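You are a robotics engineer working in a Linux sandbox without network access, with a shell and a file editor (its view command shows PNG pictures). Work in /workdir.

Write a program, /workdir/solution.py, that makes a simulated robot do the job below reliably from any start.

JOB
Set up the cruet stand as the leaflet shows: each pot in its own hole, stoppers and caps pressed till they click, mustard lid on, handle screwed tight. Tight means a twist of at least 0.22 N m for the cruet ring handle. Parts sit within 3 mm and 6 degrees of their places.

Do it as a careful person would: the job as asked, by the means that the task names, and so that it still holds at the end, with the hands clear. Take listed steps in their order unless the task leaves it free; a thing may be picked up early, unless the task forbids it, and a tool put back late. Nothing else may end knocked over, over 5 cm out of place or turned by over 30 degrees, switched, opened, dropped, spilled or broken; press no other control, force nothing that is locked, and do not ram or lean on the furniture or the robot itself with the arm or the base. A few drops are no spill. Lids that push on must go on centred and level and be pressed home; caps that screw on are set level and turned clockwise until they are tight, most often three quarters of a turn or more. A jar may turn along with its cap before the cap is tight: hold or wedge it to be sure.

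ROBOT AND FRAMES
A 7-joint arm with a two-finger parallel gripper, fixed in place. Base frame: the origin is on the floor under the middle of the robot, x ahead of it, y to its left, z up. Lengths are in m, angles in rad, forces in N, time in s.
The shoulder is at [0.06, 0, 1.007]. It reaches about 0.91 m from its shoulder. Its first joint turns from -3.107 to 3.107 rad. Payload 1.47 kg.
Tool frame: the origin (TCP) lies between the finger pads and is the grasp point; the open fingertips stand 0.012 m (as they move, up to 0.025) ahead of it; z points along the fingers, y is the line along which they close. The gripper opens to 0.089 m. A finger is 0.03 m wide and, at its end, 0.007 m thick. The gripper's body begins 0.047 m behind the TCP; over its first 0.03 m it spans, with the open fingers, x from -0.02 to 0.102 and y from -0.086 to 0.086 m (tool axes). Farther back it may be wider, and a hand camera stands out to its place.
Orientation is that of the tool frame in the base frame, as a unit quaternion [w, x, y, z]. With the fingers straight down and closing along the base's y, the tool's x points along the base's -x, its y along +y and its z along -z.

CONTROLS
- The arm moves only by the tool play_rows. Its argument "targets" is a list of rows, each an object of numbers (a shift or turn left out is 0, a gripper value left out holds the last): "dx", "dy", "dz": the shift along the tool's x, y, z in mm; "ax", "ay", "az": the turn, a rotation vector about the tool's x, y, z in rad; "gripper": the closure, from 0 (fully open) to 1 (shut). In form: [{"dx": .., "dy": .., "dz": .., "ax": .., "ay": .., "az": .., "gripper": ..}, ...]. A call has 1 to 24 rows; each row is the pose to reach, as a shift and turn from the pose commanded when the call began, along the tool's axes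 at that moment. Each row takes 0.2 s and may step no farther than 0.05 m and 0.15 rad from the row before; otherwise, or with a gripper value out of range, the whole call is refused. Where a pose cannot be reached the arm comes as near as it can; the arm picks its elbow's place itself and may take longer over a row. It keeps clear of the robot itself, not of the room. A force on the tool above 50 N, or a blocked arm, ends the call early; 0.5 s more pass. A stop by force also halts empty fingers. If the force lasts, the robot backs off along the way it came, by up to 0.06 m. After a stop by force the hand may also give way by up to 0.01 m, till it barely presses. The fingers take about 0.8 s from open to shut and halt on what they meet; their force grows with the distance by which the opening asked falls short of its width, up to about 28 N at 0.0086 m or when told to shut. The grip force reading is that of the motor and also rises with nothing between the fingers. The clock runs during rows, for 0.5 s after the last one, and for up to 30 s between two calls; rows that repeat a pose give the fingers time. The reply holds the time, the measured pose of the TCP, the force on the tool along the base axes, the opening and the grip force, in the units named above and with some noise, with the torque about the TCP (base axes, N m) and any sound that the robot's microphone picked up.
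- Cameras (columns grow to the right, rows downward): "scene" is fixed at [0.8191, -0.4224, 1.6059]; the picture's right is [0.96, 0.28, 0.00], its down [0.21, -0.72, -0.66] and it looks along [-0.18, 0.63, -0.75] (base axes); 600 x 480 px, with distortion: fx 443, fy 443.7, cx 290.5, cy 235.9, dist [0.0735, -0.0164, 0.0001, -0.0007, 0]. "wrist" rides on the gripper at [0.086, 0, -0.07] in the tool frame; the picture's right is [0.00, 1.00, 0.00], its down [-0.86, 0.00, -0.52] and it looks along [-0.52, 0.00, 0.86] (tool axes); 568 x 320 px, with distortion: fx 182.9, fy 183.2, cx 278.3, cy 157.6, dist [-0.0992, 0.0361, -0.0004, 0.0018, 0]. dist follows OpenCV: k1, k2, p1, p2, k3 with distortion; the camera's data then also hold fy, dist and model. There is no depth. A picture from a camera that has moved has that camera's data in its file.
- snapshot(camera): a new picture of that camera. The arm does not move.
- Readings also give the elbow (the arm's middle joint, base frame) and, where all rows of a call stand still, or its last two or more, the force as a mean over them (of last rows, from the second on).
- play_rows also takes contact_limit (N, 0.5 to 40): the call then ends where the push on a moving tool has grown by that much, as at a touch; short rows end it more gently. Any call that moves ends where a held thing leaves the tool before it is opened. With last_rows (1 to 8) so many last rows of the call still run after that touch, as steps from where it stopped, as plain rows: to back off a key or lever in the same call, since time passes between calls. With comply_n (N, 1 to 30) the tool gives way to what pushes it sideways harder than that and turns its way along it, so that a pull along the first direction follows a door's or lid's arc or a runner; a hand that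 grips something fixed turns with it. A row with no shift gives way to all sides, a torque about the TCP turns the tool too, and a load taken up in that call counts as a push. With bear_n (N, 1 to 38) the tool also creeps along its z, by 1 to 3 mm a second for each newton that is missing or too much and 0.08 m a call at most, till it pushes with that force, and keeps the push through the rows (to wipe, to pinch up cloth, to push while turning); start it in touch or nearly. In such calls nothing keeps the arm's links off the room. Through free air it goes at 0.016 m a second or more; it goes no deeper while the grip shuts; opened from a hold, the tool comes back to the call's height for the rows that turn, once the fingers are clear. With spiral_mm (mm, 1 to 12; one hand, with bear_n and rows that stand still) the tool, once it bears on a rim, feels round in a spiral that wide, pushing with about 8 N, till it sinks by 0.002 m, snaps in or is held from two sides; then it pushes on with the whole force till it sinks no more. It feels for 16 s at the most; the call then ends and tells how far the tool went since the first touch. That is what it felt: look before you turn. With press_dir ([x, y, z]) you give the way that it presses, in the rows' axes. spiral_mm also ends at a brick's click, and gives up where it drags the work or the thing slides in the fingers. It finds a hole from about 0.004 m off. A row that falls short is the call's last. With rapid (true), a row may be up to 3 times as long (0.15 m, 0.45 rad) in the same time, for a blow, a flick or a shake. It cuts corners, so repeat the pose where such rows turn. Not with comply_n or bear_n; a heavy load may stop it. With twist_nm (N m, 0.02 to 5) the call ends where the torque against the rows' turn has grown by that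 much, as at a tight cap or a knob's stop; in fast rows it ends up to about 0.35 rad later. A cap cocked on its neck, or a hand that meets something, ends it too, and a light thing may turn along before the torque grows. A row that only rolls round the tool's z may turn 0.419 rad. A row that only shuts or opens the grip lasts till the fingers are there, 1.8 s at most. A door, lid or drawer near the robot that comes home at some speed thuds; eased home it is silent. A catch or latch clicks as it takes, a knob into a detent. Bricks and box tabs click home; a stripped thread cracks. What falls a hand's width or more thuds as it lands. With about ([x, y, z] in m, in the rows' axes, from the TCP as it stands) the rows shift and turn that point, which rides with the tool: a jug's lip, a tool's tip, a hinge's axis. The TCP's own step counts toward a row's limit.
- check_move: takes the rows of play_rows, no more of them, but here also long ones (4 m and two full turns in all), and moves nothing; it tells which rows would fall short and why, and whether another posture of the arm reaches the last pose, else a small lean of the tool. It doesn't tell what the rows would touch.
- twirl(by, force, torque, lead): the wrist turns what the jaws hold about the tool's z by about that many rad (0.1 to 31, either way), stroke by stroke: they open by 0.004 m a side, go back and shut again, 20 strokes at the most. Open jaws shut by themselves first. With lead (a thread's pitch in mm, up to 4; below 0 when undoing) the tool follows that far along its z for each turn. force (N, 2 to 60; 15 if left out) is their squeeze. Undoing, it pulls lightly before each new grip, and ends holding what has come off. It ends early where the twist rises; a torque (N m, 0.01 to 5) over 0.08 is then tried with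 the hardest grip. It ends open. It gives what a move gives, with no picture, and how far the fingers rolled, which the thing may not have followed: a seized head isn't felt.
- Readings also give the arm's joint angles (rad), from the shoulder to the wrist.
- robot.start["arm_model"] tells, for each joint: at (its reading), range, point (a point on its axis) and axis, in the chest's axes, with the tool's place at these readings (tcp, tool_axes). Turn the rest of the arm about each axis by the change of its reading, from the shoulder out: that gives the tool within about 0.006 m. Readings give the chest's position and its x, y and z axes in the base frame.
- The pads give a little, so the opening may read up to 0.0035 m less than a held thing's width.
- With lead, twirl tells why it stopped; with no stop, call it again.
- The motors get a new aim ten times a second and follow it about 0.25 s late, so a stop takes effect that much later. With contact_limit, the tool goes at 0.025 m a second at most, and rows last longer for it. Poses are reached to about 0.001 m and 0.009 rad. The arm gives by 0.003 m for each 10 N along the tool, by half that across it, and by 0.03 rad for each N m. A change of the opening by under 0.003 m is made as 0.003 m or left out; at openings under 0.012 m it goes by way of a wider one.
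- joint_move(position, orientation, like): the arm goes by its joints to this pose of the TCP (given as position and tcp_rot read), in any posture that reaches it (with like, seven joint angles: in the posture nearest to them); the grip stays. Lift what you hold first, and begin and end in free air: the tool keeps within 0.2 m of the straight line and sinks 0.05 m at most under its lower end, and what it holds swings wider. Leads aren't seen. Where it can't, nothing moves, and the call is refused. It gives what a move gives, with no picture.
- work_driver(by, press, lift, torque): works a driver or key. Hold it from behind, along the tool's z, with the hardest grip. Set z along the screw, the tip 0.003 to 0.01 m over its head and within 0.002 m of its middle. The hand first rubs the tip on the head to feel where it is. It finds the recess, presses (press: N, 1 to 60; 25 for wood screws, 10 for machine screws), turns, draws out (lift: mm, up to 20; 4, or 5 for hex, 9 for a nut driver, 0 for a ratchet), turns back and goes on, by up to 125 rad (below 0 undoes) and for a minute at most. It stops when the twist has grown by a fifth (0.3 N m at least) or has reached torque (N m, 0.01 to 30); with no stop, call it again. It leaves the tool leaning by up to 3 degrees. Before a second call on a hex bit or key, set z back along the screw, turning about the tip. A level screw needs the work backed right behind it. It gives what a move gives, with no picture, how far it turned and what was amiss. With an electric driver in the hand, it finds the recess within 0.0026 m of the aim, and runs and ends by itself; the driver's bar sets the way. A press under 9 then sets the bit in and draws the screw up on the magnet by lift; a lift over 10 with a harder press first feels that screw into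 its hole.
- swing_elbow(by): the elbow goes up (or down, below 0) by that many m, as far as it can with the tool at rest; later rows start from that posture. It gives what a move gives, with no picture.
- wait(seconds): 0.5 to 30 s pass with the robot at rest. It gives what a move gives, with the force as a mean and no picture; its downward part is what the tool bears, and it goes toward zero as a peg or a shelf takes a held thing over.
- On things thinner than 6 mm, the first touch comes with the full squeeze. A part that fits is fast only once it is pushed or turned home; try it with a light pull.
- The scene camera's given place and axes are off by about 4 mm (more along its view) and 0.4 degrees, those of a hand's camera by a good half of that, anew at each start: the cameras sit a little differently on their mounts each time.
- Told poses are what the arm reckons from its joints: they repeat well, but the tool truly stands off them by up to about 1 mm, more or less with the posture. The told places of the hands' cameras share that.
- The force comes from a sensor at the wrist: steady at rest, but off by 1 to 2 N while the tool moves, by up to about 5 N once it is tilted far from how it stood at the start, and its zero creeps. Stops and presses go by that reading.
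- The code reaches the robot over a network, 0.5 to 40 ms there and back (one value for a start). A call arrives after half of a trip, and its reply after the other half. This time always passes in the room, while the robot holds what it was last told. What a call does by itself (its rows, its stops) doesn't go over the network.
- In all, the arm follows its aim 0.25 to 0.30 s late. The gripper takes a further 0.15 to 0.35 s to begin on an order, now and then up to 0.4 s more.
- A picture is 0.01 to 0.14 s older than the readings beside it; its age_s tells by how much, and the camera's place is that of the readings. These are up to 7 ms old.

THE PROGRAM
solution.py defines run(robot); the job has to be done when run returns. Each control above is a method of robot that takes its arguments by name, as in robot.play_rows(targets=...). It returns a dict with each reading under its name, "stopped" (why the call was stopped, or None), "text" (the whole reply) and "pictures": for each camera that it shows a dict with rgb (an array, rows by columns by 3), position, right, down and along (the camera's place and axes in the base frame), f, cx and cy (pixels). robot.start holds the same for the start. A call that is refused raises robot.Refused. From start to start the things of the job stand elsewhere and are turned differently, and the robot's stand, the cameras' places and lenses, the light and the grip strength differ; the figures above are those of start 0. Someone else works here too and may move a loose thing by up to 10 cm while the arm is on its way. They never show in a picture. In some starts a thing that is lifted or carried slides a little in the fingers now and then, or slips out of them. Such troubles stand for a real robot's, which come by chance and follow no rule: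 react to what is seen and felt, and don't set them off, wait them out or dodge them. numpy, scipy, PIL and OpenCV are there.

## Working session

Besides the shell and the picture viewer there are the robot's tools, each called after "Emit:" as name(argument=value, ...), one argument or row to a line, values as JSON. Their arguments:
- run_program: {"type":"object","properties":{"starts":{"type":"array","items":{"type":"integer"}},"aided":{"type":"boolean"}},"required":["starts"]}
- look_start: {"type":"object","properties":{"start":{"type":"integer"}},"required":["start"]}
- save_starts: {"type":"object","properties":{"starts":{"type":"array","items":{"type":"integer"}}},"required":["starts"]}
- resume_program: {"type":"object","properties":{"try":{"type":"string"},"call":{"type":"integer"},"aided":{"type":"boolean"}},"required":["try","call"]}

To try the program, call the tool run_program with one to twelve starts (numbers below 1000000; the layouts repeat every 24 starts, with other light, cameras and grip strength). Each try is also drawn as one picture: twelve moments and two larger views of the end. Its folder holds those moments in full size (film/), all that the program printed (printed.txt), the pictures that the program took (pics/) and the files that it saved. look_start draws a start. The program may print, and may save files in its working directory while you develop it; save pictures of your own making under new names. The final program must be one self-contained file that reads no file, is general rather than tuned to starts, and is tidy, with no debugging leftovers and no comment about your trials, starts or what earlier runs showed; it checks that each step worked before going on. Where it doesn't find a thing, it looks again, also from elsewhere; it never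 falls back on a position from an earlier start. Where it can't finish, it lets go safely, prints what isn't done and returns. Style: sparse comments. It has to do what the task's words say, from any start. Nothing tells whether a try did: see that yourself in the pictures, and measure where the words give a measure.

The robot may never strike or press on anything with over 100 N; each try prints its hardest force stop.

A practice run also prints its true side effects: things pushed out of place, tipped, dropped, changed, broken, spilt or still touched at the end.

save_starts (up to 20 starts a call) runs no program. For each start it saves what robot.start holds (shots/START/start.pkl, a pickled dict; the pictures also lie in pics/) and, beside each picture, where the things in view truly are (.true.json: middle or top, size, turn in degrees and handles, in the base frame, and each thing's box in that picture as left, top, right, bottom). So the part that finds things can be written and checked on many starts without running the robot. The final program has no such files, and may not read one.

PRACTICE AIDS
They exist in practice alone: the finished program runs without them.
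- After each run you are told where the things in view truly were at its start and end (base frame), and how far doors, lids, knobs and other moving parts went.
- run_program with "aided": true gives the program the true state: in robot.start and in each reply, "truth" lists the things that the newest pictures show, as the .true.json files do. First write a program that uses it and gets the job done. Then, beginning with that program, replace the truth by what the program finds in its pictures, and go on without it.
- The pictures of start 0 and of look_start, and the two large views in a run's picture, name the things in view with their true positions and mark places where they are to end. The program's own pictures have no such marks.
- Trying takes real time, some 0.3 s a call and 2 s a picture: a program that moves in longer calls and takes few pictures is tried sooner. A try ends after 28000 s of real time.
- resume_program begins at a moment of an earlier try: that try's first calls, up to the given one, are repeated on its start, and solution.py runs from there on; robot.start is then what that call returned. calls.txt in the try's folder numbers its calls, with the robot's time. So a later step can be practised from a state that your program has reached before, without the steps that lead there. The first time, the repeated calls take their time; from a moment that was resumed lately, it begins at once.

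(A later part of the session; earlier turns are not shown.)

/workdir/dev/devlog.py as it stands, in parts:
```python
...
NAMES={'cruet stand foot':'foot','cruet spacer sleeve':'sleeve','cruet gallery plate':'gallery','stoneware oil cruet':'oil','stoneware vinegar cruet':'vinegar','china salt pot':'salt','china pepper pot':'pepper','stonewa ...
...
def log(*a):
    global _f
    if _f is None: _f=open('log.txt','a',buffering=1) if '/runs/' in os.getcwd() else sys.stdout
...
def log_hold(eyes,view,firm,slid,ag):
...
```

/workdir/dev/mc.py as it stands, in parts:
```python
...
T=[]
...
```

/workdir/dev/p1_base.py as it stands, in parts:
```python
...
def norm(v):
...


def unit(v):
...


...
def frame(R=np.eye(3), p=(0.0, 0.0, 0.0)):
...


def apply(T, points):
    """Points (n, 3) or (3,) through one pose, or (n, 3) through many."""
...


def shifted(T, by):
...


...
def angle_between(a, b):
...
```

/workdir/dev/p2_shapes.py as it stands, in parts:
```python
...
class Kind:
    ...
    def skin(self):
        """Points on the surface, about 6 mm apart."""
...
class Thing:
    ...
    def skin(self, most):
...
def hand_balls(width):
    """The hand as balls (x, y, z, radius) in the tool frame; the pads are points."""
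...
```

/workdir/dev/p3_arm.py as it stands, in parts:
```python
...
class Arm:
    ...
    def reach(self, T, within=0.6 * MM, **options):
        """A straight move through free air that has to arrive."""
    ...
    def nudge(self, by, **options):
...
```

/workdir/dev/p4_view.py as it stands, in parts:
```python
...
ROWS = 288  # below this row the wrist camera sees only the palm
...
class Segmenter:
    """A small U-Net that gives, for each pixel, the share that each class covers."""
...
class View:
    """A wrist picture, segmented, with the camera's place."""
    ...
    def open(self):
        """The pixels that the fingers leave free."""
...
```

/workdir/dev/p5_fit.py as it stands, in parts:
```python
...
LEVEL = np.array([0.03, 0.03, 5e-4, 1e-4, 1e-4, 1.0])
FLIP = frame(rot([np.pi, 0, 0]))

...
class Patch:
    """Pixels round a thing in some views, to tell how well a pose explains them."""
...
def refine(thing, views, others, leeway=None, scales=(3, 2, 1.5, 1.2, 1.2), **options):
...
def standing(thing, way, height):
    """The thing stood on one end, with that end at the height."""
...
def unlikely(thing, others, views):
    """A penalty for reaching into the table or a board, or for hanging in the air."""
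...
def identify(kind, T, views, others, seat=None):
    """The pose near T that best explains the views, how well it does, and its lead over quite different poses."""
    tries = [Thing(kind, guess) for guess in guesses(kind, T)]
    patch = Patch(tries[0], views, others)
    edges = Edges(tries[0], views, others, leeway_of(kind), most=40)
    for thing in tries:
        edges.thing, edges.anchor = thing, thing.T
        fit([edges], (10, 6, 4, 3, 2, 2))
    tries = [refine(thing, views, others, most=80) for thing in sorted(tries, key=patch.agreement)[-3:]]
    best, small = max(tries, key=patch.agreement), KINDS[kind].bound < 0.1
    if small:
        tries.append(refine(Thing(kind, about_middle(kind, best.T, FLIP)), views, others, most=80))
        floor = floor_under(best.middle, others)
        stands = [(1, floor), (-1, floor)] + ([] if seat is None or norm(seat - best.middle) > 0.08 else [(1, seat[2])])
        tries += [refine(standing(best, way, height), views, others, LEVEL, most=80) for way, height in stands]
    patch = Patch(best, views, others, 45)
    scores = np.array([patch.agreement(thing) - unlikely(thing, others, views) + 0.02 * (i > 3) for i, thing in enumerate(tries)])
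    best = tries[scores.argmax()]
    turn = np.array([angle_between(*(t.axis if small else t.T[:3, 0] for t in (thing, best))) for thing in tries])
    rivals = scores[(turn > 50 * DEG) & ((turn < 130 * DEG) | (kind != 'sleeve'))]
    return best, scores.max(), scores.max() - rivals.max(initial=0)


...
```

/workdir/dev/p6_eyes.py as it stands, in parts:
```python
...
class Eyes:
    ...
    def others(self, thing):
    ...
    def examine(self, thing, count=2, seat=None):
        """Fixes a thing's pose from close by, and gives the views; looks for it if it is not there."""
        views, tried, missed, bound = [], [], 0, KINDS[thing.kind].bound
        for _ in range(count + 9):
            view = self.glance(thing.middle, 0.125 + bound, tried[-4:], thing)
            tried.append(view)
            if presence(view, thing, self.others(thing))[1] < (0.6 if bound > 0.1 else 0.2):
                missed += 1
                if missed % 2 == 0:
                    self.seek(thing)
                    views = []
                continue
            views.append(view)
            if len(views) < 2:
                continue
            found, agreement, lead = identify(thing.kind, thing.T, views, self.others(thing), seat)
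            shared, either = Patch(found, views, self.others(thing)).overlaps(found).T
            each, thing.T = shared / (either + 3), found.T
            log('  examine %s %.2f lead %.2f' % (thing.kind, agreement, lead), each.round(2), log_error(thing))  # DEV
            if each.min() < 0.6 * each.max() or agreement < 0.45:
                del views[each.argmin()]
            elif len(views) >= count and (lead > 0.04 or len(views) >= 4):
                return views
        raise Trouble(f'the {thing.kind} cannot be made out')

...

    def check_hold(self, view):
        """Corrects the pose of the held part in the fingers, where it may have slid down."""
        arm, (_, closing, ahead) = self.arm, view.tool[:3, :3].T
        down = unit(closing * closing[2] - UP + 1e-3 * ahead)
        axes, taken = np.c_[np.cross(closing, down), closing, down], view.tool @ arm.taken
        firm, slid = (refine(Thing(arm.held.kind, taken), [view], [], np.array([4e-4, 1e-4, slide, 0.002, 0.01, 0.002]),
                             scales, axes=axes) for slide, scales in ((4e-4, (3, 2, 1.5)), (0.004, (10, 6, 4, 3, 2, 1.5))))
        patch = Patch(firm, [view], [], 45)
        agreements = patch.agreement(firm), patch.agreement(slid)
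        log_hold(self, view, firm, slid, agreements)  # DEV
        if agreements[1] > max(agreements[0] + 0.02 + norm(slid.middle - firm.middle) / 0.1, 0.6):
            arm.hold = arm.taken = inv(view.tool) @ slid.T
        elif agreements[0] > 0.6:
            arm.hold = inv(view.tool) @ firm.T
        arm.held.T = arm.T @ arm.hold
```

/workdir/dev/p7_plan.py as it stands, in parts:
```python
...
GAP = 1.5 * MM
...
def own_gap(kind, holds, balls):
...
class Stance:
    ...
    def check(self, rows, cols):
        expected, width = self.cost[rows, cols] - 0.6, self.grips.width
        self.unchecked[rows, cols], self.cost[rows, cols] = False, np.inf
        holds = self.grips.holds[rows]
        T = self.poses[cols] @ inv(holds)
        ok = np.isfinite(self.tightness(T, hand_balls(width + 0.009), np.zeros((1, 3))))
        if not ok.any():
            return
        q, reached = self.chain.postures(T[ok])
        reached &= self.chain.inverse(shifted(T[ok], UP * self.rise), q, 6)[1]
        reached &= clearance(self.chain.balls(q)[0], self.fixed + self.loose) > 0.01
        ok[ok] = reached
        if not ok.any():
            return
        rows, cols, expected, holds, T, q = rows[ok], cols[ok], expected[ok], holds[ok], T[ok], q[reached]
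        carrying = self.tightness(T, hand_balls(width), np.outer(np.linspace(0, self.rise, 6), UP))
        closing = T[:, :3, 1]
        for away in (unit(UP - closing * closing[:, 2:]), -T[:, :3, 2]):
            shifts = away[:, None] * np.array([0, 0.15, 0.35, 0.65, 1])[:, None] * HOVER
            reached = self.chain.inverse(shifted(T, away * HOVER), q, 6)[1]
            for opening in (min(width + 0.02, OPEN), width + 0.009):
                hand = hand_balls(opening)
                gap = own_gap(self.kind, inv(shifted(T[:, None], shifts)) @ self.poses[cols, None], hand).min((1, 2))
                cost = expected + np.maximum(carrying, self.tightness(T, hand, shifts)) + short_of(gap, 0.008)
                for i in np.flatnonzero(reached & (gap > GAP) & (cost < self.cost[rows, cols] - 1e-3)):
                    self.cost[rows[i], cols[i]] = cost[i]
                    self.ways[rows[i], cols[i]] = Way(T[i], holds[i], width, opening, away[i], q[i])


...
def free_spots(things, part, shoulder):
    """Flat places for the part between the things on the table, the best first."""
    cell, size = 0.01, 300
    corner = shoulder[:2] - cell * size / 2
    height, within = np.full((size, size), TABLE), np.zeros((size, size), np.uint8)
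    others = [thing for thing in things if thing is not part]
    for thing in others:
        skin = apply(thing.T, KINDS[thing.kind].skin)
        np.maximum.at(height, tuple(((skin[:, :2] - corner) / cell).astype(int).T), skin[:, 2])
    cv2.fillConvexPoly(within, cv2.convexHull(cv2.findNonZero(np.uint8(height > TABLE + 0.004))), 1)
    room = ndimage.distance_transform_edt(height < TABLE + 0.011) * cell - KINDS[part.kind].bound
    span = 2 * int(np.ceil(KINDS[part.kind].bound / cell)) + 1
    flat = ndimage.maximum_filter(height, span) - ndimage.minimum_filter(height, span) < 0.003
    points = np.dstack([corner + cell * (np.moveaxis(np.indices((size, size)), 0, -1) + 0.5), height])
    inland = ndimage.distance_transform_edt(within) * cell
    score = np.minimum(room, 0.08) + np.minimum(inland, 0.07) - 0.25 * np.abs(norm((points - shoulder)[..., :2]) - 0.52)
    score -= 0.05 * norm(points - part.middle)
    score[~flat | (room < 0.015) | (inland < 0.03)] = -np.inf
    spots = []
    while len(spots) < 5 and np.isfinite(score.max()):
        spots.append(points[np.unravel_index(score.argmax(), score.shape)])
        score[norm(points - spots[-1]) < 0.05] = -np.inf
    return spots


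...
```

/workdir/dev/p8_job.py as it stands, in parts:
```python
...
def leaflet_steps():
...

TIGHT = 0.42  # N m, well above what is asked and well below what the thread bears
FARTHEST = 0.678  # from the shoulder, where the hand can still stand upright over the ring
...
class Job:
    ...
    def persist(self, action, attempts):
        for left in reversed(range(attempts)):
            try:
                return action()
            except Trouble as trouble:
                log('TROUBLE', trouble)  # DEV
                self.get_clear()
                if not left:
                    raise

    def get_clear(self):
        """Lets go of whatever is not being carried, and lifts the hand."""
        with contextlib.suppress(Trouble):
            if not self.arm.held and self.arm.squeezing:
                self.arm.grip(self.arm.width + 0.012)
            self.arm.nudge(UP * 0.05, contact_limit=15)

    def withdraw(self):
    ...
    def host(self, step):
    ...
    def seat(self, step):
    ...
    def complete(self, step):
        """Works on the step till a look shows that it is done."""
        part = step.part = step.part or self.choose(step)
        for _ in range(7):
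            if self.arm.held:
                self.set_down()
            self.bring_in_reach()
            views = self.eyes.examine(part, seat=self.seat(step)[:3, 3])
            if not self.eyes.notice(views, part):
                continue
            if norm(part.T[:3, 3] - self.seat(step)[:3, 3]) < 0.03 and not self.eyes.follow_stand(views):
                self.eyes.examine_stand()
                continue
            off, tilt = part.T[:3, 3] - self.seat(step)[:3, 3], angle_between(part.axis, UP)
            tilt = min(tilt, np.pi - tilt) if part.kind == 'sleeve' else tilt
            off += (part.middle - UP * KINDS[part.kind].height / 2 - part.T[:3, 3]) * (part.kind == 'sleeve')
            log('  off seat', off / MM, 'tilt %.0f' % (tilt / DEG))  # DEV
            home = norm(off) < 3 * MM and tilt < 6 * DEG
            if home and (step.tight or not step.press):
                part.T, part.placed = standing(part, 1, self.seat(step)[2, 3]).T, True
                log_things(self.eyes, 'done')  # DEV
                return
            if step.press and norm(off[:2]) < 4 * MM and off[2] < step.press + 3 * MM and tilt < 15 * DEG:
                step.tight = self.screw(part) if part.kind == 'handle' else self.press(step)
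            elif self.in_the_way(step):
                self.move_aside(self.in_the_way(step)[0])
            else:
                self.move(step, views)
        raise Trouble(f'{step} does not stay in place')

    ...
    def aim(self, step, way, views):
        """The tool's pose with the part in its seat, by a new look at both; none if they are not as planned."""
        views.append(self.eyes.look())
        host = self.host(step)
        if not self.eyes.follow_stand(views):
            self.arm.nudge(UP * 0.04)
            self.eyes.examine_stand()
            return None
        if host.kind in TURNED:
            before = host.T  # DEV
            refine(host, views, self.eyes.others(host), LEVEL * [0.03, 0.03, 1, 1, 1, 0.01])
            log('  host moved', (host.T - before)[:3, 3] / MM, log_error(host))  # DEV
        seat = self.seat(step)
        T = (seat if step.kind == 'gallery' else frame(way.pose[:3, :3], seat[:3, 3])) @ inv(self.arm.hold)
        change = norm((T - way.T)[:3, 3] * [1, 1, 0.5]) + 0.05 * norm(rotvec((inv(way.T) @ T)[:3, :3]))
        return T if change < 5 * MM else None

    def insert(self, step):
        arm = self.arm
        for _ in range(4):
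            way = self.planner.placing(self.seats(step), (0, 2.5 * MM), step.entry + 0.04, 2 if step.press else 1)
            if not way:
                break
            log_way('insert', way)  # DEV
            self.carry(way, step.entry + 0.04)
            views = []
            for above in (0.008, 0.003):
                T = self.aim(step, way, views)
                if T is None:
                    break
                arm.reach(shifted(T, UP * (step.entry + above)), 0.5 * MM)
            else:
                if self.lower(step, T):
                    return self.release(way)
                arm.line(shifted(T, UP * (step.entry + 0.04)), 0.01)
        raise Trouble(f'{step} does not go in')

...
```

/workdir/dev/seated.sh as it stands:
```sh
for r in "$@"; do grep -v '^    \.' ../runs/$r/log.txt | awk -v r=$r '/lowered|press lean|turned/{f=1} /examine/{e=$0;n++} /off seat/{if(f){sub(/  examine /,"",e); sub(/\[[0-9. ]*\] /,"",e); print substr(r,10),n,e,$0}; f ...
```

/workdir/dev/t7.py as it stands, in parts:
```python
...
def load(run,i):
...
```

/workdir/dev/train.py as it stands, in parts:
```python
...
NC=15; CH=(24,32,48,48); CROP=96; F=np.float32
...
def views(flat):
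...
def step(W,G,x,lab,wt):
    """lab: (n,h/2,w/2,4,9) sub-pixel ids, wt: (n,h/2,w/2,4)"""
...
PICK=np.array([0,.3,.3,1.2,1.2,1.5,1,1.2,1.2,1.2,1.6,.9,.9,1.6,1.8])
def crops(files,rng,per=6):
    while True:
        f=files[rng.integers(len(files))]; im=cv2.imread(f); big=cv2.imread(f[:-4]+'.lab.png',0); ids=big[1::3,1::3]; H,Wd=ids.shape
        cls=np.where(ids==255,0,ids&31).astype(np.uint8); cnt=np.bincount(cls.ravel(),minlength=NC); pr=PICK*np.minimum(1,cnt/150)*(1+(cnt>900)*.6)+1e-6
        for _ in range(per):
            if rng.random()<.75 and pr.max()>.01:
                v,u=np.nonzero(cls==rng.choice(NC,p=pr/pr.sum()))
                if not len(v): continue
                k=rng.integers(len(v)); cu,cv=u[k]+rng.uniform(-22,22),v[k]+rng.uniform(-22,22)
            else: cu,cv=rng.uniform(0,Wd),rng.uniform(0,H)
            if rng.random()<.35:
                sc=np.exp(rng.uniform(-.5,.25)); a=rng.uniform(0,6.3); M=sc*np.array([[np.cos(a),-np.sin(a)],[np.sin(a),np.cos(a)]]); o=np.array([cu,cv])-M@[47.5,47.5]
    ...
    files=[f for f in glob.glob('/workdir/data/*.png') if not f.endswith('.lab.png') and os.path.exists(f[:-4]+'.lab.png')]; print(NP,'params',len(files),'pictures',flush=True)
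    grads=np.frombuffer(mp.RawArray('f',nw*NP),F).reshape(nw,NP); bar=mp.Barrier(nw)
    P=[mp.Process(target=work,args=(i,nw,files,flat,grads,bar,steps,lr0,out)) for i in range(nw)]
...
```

```bash
cd /workdir/dev; export OPENBLAS_NUM_THREADS=1; python3 - <<'E'
p='p6_eyes.py'; s=open(p).read()
a=s.index("    def check_hold(self, view):")
s=s[:a]+'''    def check_hold(self, view):
        """Corrects the pose of the held part in the fingers, where it may have slid down."""
        arm, (_, closing, ahead) = self.arm, view.tool[:3, :3].T
        down = unit(closing * closing[2] - UP + 1e-3 * ahead)
        axes, taken = np.c_[np.cross(closing, down), closing, down], Thing(arm.held.kind, view.tool @ arm.taken)
        firm = refine(Thing(taken.kind, taken.T), [view], [], np.array([3e-4, 1e-4, 3e-4, 0.002, 0.01, 0.002]), axes=axes)
        slid = refine(Thing(taken.kind, taken.T), [view], [], np.array([1e-4, 1e-4, 0.004, 0.002, 0.004, 0.002]),
                      (10, 6, 4, 3, 2, 1.5), axes=axes)
        agreement = Patch(firm, [view], [], 45).agreement
        log_hold(self, view, firm, slid, (agreement(firm), agreement(slid)))  # DEV
        if 3 * MM < norm(slid.middle - taken.middle) < 0.012 and agreement(slid) > max(agreement(taken) + 0.03, 0.65):
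            arm.hold = arm.taken = inv(view.tool) @ slid.T
        elif norm(firm.middle - taken.middle) < 2 * MM and agreement(firm) > 0.65:
            arm.hold = inv(view.tool) @ firm.T
        arm.held.T = arm.T @ arm.hold
'''
open(p,'w').write(s)
E
python3 t9.py ../runs/023_*
```

```text
sleeve 24 mean [0.8 0.8 4.9 3.1] max [1.8 1.8 7.2 5.2] fixed 0.46
gallery 21 mean [0.9 0.5 4.8 0.9] max [1.9 1.  5.8 1.9] fixed 1.00
mustard 22 mean [0.9 0.9 5.2 1.5] max [2.  3.5 7.1 3.2] fixed 0.91
pepper 30 mean [0.9 1.  5.  1.3] max [2.1 3.5 5.9 2.8] fixed 0.97
salt 20 mean [0.8 0.9 4.9 1.5] max [1.5 1.7 6.4 3.9] fixed 0.85
lid 24 mean [0.8 0.8 4.9 4.9] max [2.1 2.1 5.7 5.7] fixed 0.00
cap 22 mean [0.8 1.  5.3 1.4] max [1.7 1.6 6.4 4.2] fixed 0.91
vinegar 12 mean [0.9 1.  4.6 2.6] max [1.8 2.3 5.5 5. ] fixed 0.58
oil 11 mean [1.  0.8 5.3 2.5] max [1.6 1.6 6.2 5.7] fixed 0.55
stopper 6 mean [0.7 0.6 5.1 2.5] max [1.3 1.  5.9 5. ] fixed 0.67
```

```bash
cd /workdir/dev; export OPENBLAS_NUM_THREADS=1; python3 - <<'E'
p='p5_fit.py'; s=open(p).read()
a=s.index("        stands = [(1, floor), (-1, floor)]"); b=s.index("    best = tries[scores.argmax()]")
s=s[:a]+'''        tries += [refine(standing(best, way, floor), views, others, LEVEL, most=80) for way in (1, -1)]
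        if seat is not None and norm(seat - best.middle) < 0.08:
            tries.append(refine(Thing(kind, frame(standing(best, 1, 0).T[:3, :3], seat)), views, others, SNUG, most=80))
    patch = Patch(best, views, others, 45)
    scores = np.array([patch.agreement(thing) - unlikely(thing, others, views) for thing in tries])
    scores[4:] += 0.02
    scores[6:] += 0.15 * (1 - scores.max())
'''+s[b:]
s=s.replace("FLIP = frame(","SNUG = np.array([0.001, 0.001, 3e-4, 1e-4, 1e-4, 1.0])\nFLIP = frame(")
open(p,'w').write(s)
p='p6_eyes.py'; s=open(p).read()
s=s.replace('''            if each.min() < 0.6 * each.max() or agreement < 0.45:
                del views[each.argmin()]
            elif len(views) >= count and (lead > 0.04 or len(views) >= 4):''','''            if each.min() < 0.6 * each.max() or agreement < 0.45:
                del views[each.argmin()]
            elif len(views) >= count and (lead > 0.04 or len(views) >= 4):''')
s=s.replace("refine(host, views, self.eyes.others(host), LEVEL * [0.03, 0.03, 1, 1, 1, 0.01])","X")
open(p,'w').write(s)
p='p7_plan.py'; s=open(p).read()
s=s.replace("tuple(((skin[:, :2] - corner) / cell).astype(int).T)","tuple(((skin[:, :2] - corner) / cell).astype(int).clip(0, size - 1).T)")
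s=s.replace('''        closing = T[:, :3, 1]
''','''        closing, need = T[:, :3, 1], np.minimum(own_gap(self.kind, holds, hand_balls(width)).min(1) + 3 * MM, GAP)
''')
s=s.replace("reached & (gap > GAP) & (cost","reached & (gap > need) & (cost")
open(p,'w').write(s)
p='p8_job.py'; s=open(p).read()
s=s.replace("LEVEL * [0.03, 0.03, 1, 1, 1, 0.01]","SNUG")
s=s.replace("arm.reach(shifted(T, UP * (step.entry + above)), 0.5 * MM)","arm.reach(shifted(T, UP * (step.entry + above)), 0.5 * MM, contact_limit=6)")
s=s.replace("home = norm(off) < 3 * MM and tilt < 6 * DEG","home = norm(off * [0.7, 0.7, 1]) < 3 * MM and tilt < 6 * DEG")
s=s.replace("            self.arm.nudge(UP * 0.05, contact_limit=15)","            if self.arm.T[2, 3] < TABLE + 0.25:\n                self.arm.nudge(UP * 0.05, contact_limit=15)")
s=s.replace('''            except Trouble as trouble:
                log('TROUBLE', trouble)  # DEV
''','''            except MISHAPS as trouble:
                log('TROUBLE', trouble, log_trace(trouble))  # DEV
''')
s=s.replace('''    except Trouble as trouble:
        with contextlib.suppress(Trouble):
            job.withdraw()''','''    except MISHAPS as trouble:
        with contextlib.suppress(*MISHAPS):
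            job.withdraw()''')
s=s.replace("TIGHT = 0.42","MISHAPS = (Trouble, ValueError, IndexError)  # the last two come of pictures that show too little to fit\nTIGHT = 0.42")
open(p,'w').write(s)
open('devlog.py','a').write('''def log_trace(e):
    import traceback
    return 'BUG '+traceback.format_exc() if isinstance(e,(ValueError,IndexError)) else ''
''')
p='train.py'; s=open(p).read()
a=s.index("def crops("); b=s.index("            if rng.random()<.75 and")
s=s[:a]+'''BAL=np.array([0,.3,.3,1,1,2.2,1,1.6,1,1.3,1.4,.8,.8,1.7,1.5])
def index(files):
    try: C=pickle.load(open('/workdir/nets/index.pkl','rb'))
    except OSError: C={}
    for f in files:
        key=(f,os.path.getmtime(f))
        if key not in C: ids=cv2.imread(f[:-4]+'.lab.png',0)[1::3,1::3]; C[key]=np.bincount(np.where(ids==255,0,ids&31).ravel(),minlength=NC)
    pickle.dump(C,open('/workdir/nets/index.pkl','wb')); N=np.array([C[f,os.path.getmtime(f)] for f in files]); P=np.minimum(N,2500)**.8*(N>40)
    return P/P.sum(0)
def crops(files,rng,per=4):
    while True:
        focus=rng.choice(NC,p=BAL/BAL.sum()); f=files[rng.choice(len(files),p=INDEX[:,focus])]; im=cv2.imread(f); big=cv2.imread(f[:-4]+'.lab.png',0); ids=big[1::3,1::3]; H,Wd=ids.shape
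        cls=np.where(ids==255,0,ids&31).astype(np.uint8); cnt=np.bincount(cls.ravel(),minlength=NC); pr=PICK*np.minimum(1,cnt/150)*(1+(cnt>900)*.6)+1e-6; pr[focus]+=1.5*pr.sum()
        for _ in range(per):
'''+s[b:]
s=s.replace("rng.random()<.75 and","rng.random()<.8 and").replace("    grads=np.frombuffer(","    INDEX=index(files)\n    grads=np.frombuffer(")
open(p,'w').write(s)
E
nohup nice python3 train.py ../nets/n7.pkl 30000 .003 2 ../nets/n6.pkl > ../nets/n7.log 2>&1 &
cd /workdir/dev; export OPENBLAS_NUM_THREADS=1; cat > t10.py <<'E'
# identify on recorded views: t10.py RUN KIND seat(0/1) idx...
from t7 import *
import devlog
net=Segmenter(); run,kind=sys.argv[1:3]; S=pickle.load(open(f'../runs/{run}/shots.pkl','rb')); idx=list(map(int,sys.argv[4:])); A,s=load(run,idx[-1])
V=[View(S[i],net(S[i]['rgb'][:ROWS]),S[i]['T'],S[i]['width'],S[i]['mount']) for i in idx]; th=min((t for t in A.things if t.kind==kind),key=lambda t:norm(t.middle-V[-1].T[:3,3]))
st=next(x for x in leaflet_steps() if x.kind==kind); host=next(t for t in A.things if t.kind==st.host); seat=apply(host.T,np.multiply(st.seat,MM))
f,a,l=identify(kind,th.T,V,[t for t in A.things if t is not th],seat if sys.argv[3]=='1' else None); print(run,kind,'%.2f lead %.2f'%(a,l),(f.T[:3,3]-seat)*1e3,'tilt %.0f'%(angle_between(f.axis,UP)/DEG),[(t['centre'],t['tilt']) for t in s['truth'] if NAMES.get(t['name'])==kind])
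E
python3 t10.py 023_start159 sleeve 1 18 19; python3 t10.py 023_start165 sleeve 1 32 33; python3 t10.py 023_start145 sleeve 1 22 23;  python3 t10.py 023_start163 sleeve 1 31 32
```

```text
023_start159 sleeve 0.59 lead 0.59 [-0.6   -0.638 -0.216] tilt 0 [([0.482, 0.4, 0.776], 180)]
023_start165 sleeve 0.59 lead 0.59 [ 0.604 -1.224 -0.639] tilt 0 []
023_start145 sleeve 0.63 lead 0.63 [ 1.829  1.02  -0.102] tilt 0 [([0.472, 0.249, 0.776], 0)]
023_start163 sleeve 0.52 lead 0.52 [ 1.566  0.241 -0.763] tilt 0 [([0.598, 0.311, 0.776], 0)]
```

```bash
cd /workdir; tail -5 nets/n7.log; ps aux | grep train.py | head; cat solution.py; wc -l dev/p*.py
```

```text
188912 params 4597 pictures
agent     8251  0.0  0.0   4324  2620 ?        S    22:49   0:00 grep train.py
import sys
sys.path.insert(0, '/workdir/dev')
import p8_job, devlog, teach

def run(robot):
    try: p8_job.run(robot)
    except devlog.Abort as why: print('ABORT', why)
  151 dev/p1_base.py
  171 dev/p2_shapes.py
  234 dev/p3_arm.py
  126 dev/p4_view.py
  281 dev/p5_fit.py
  243 dev/p6_eyes.py
  243 dev/p7_plan.py
  386 dev/p8_job.py
 1835 total
```

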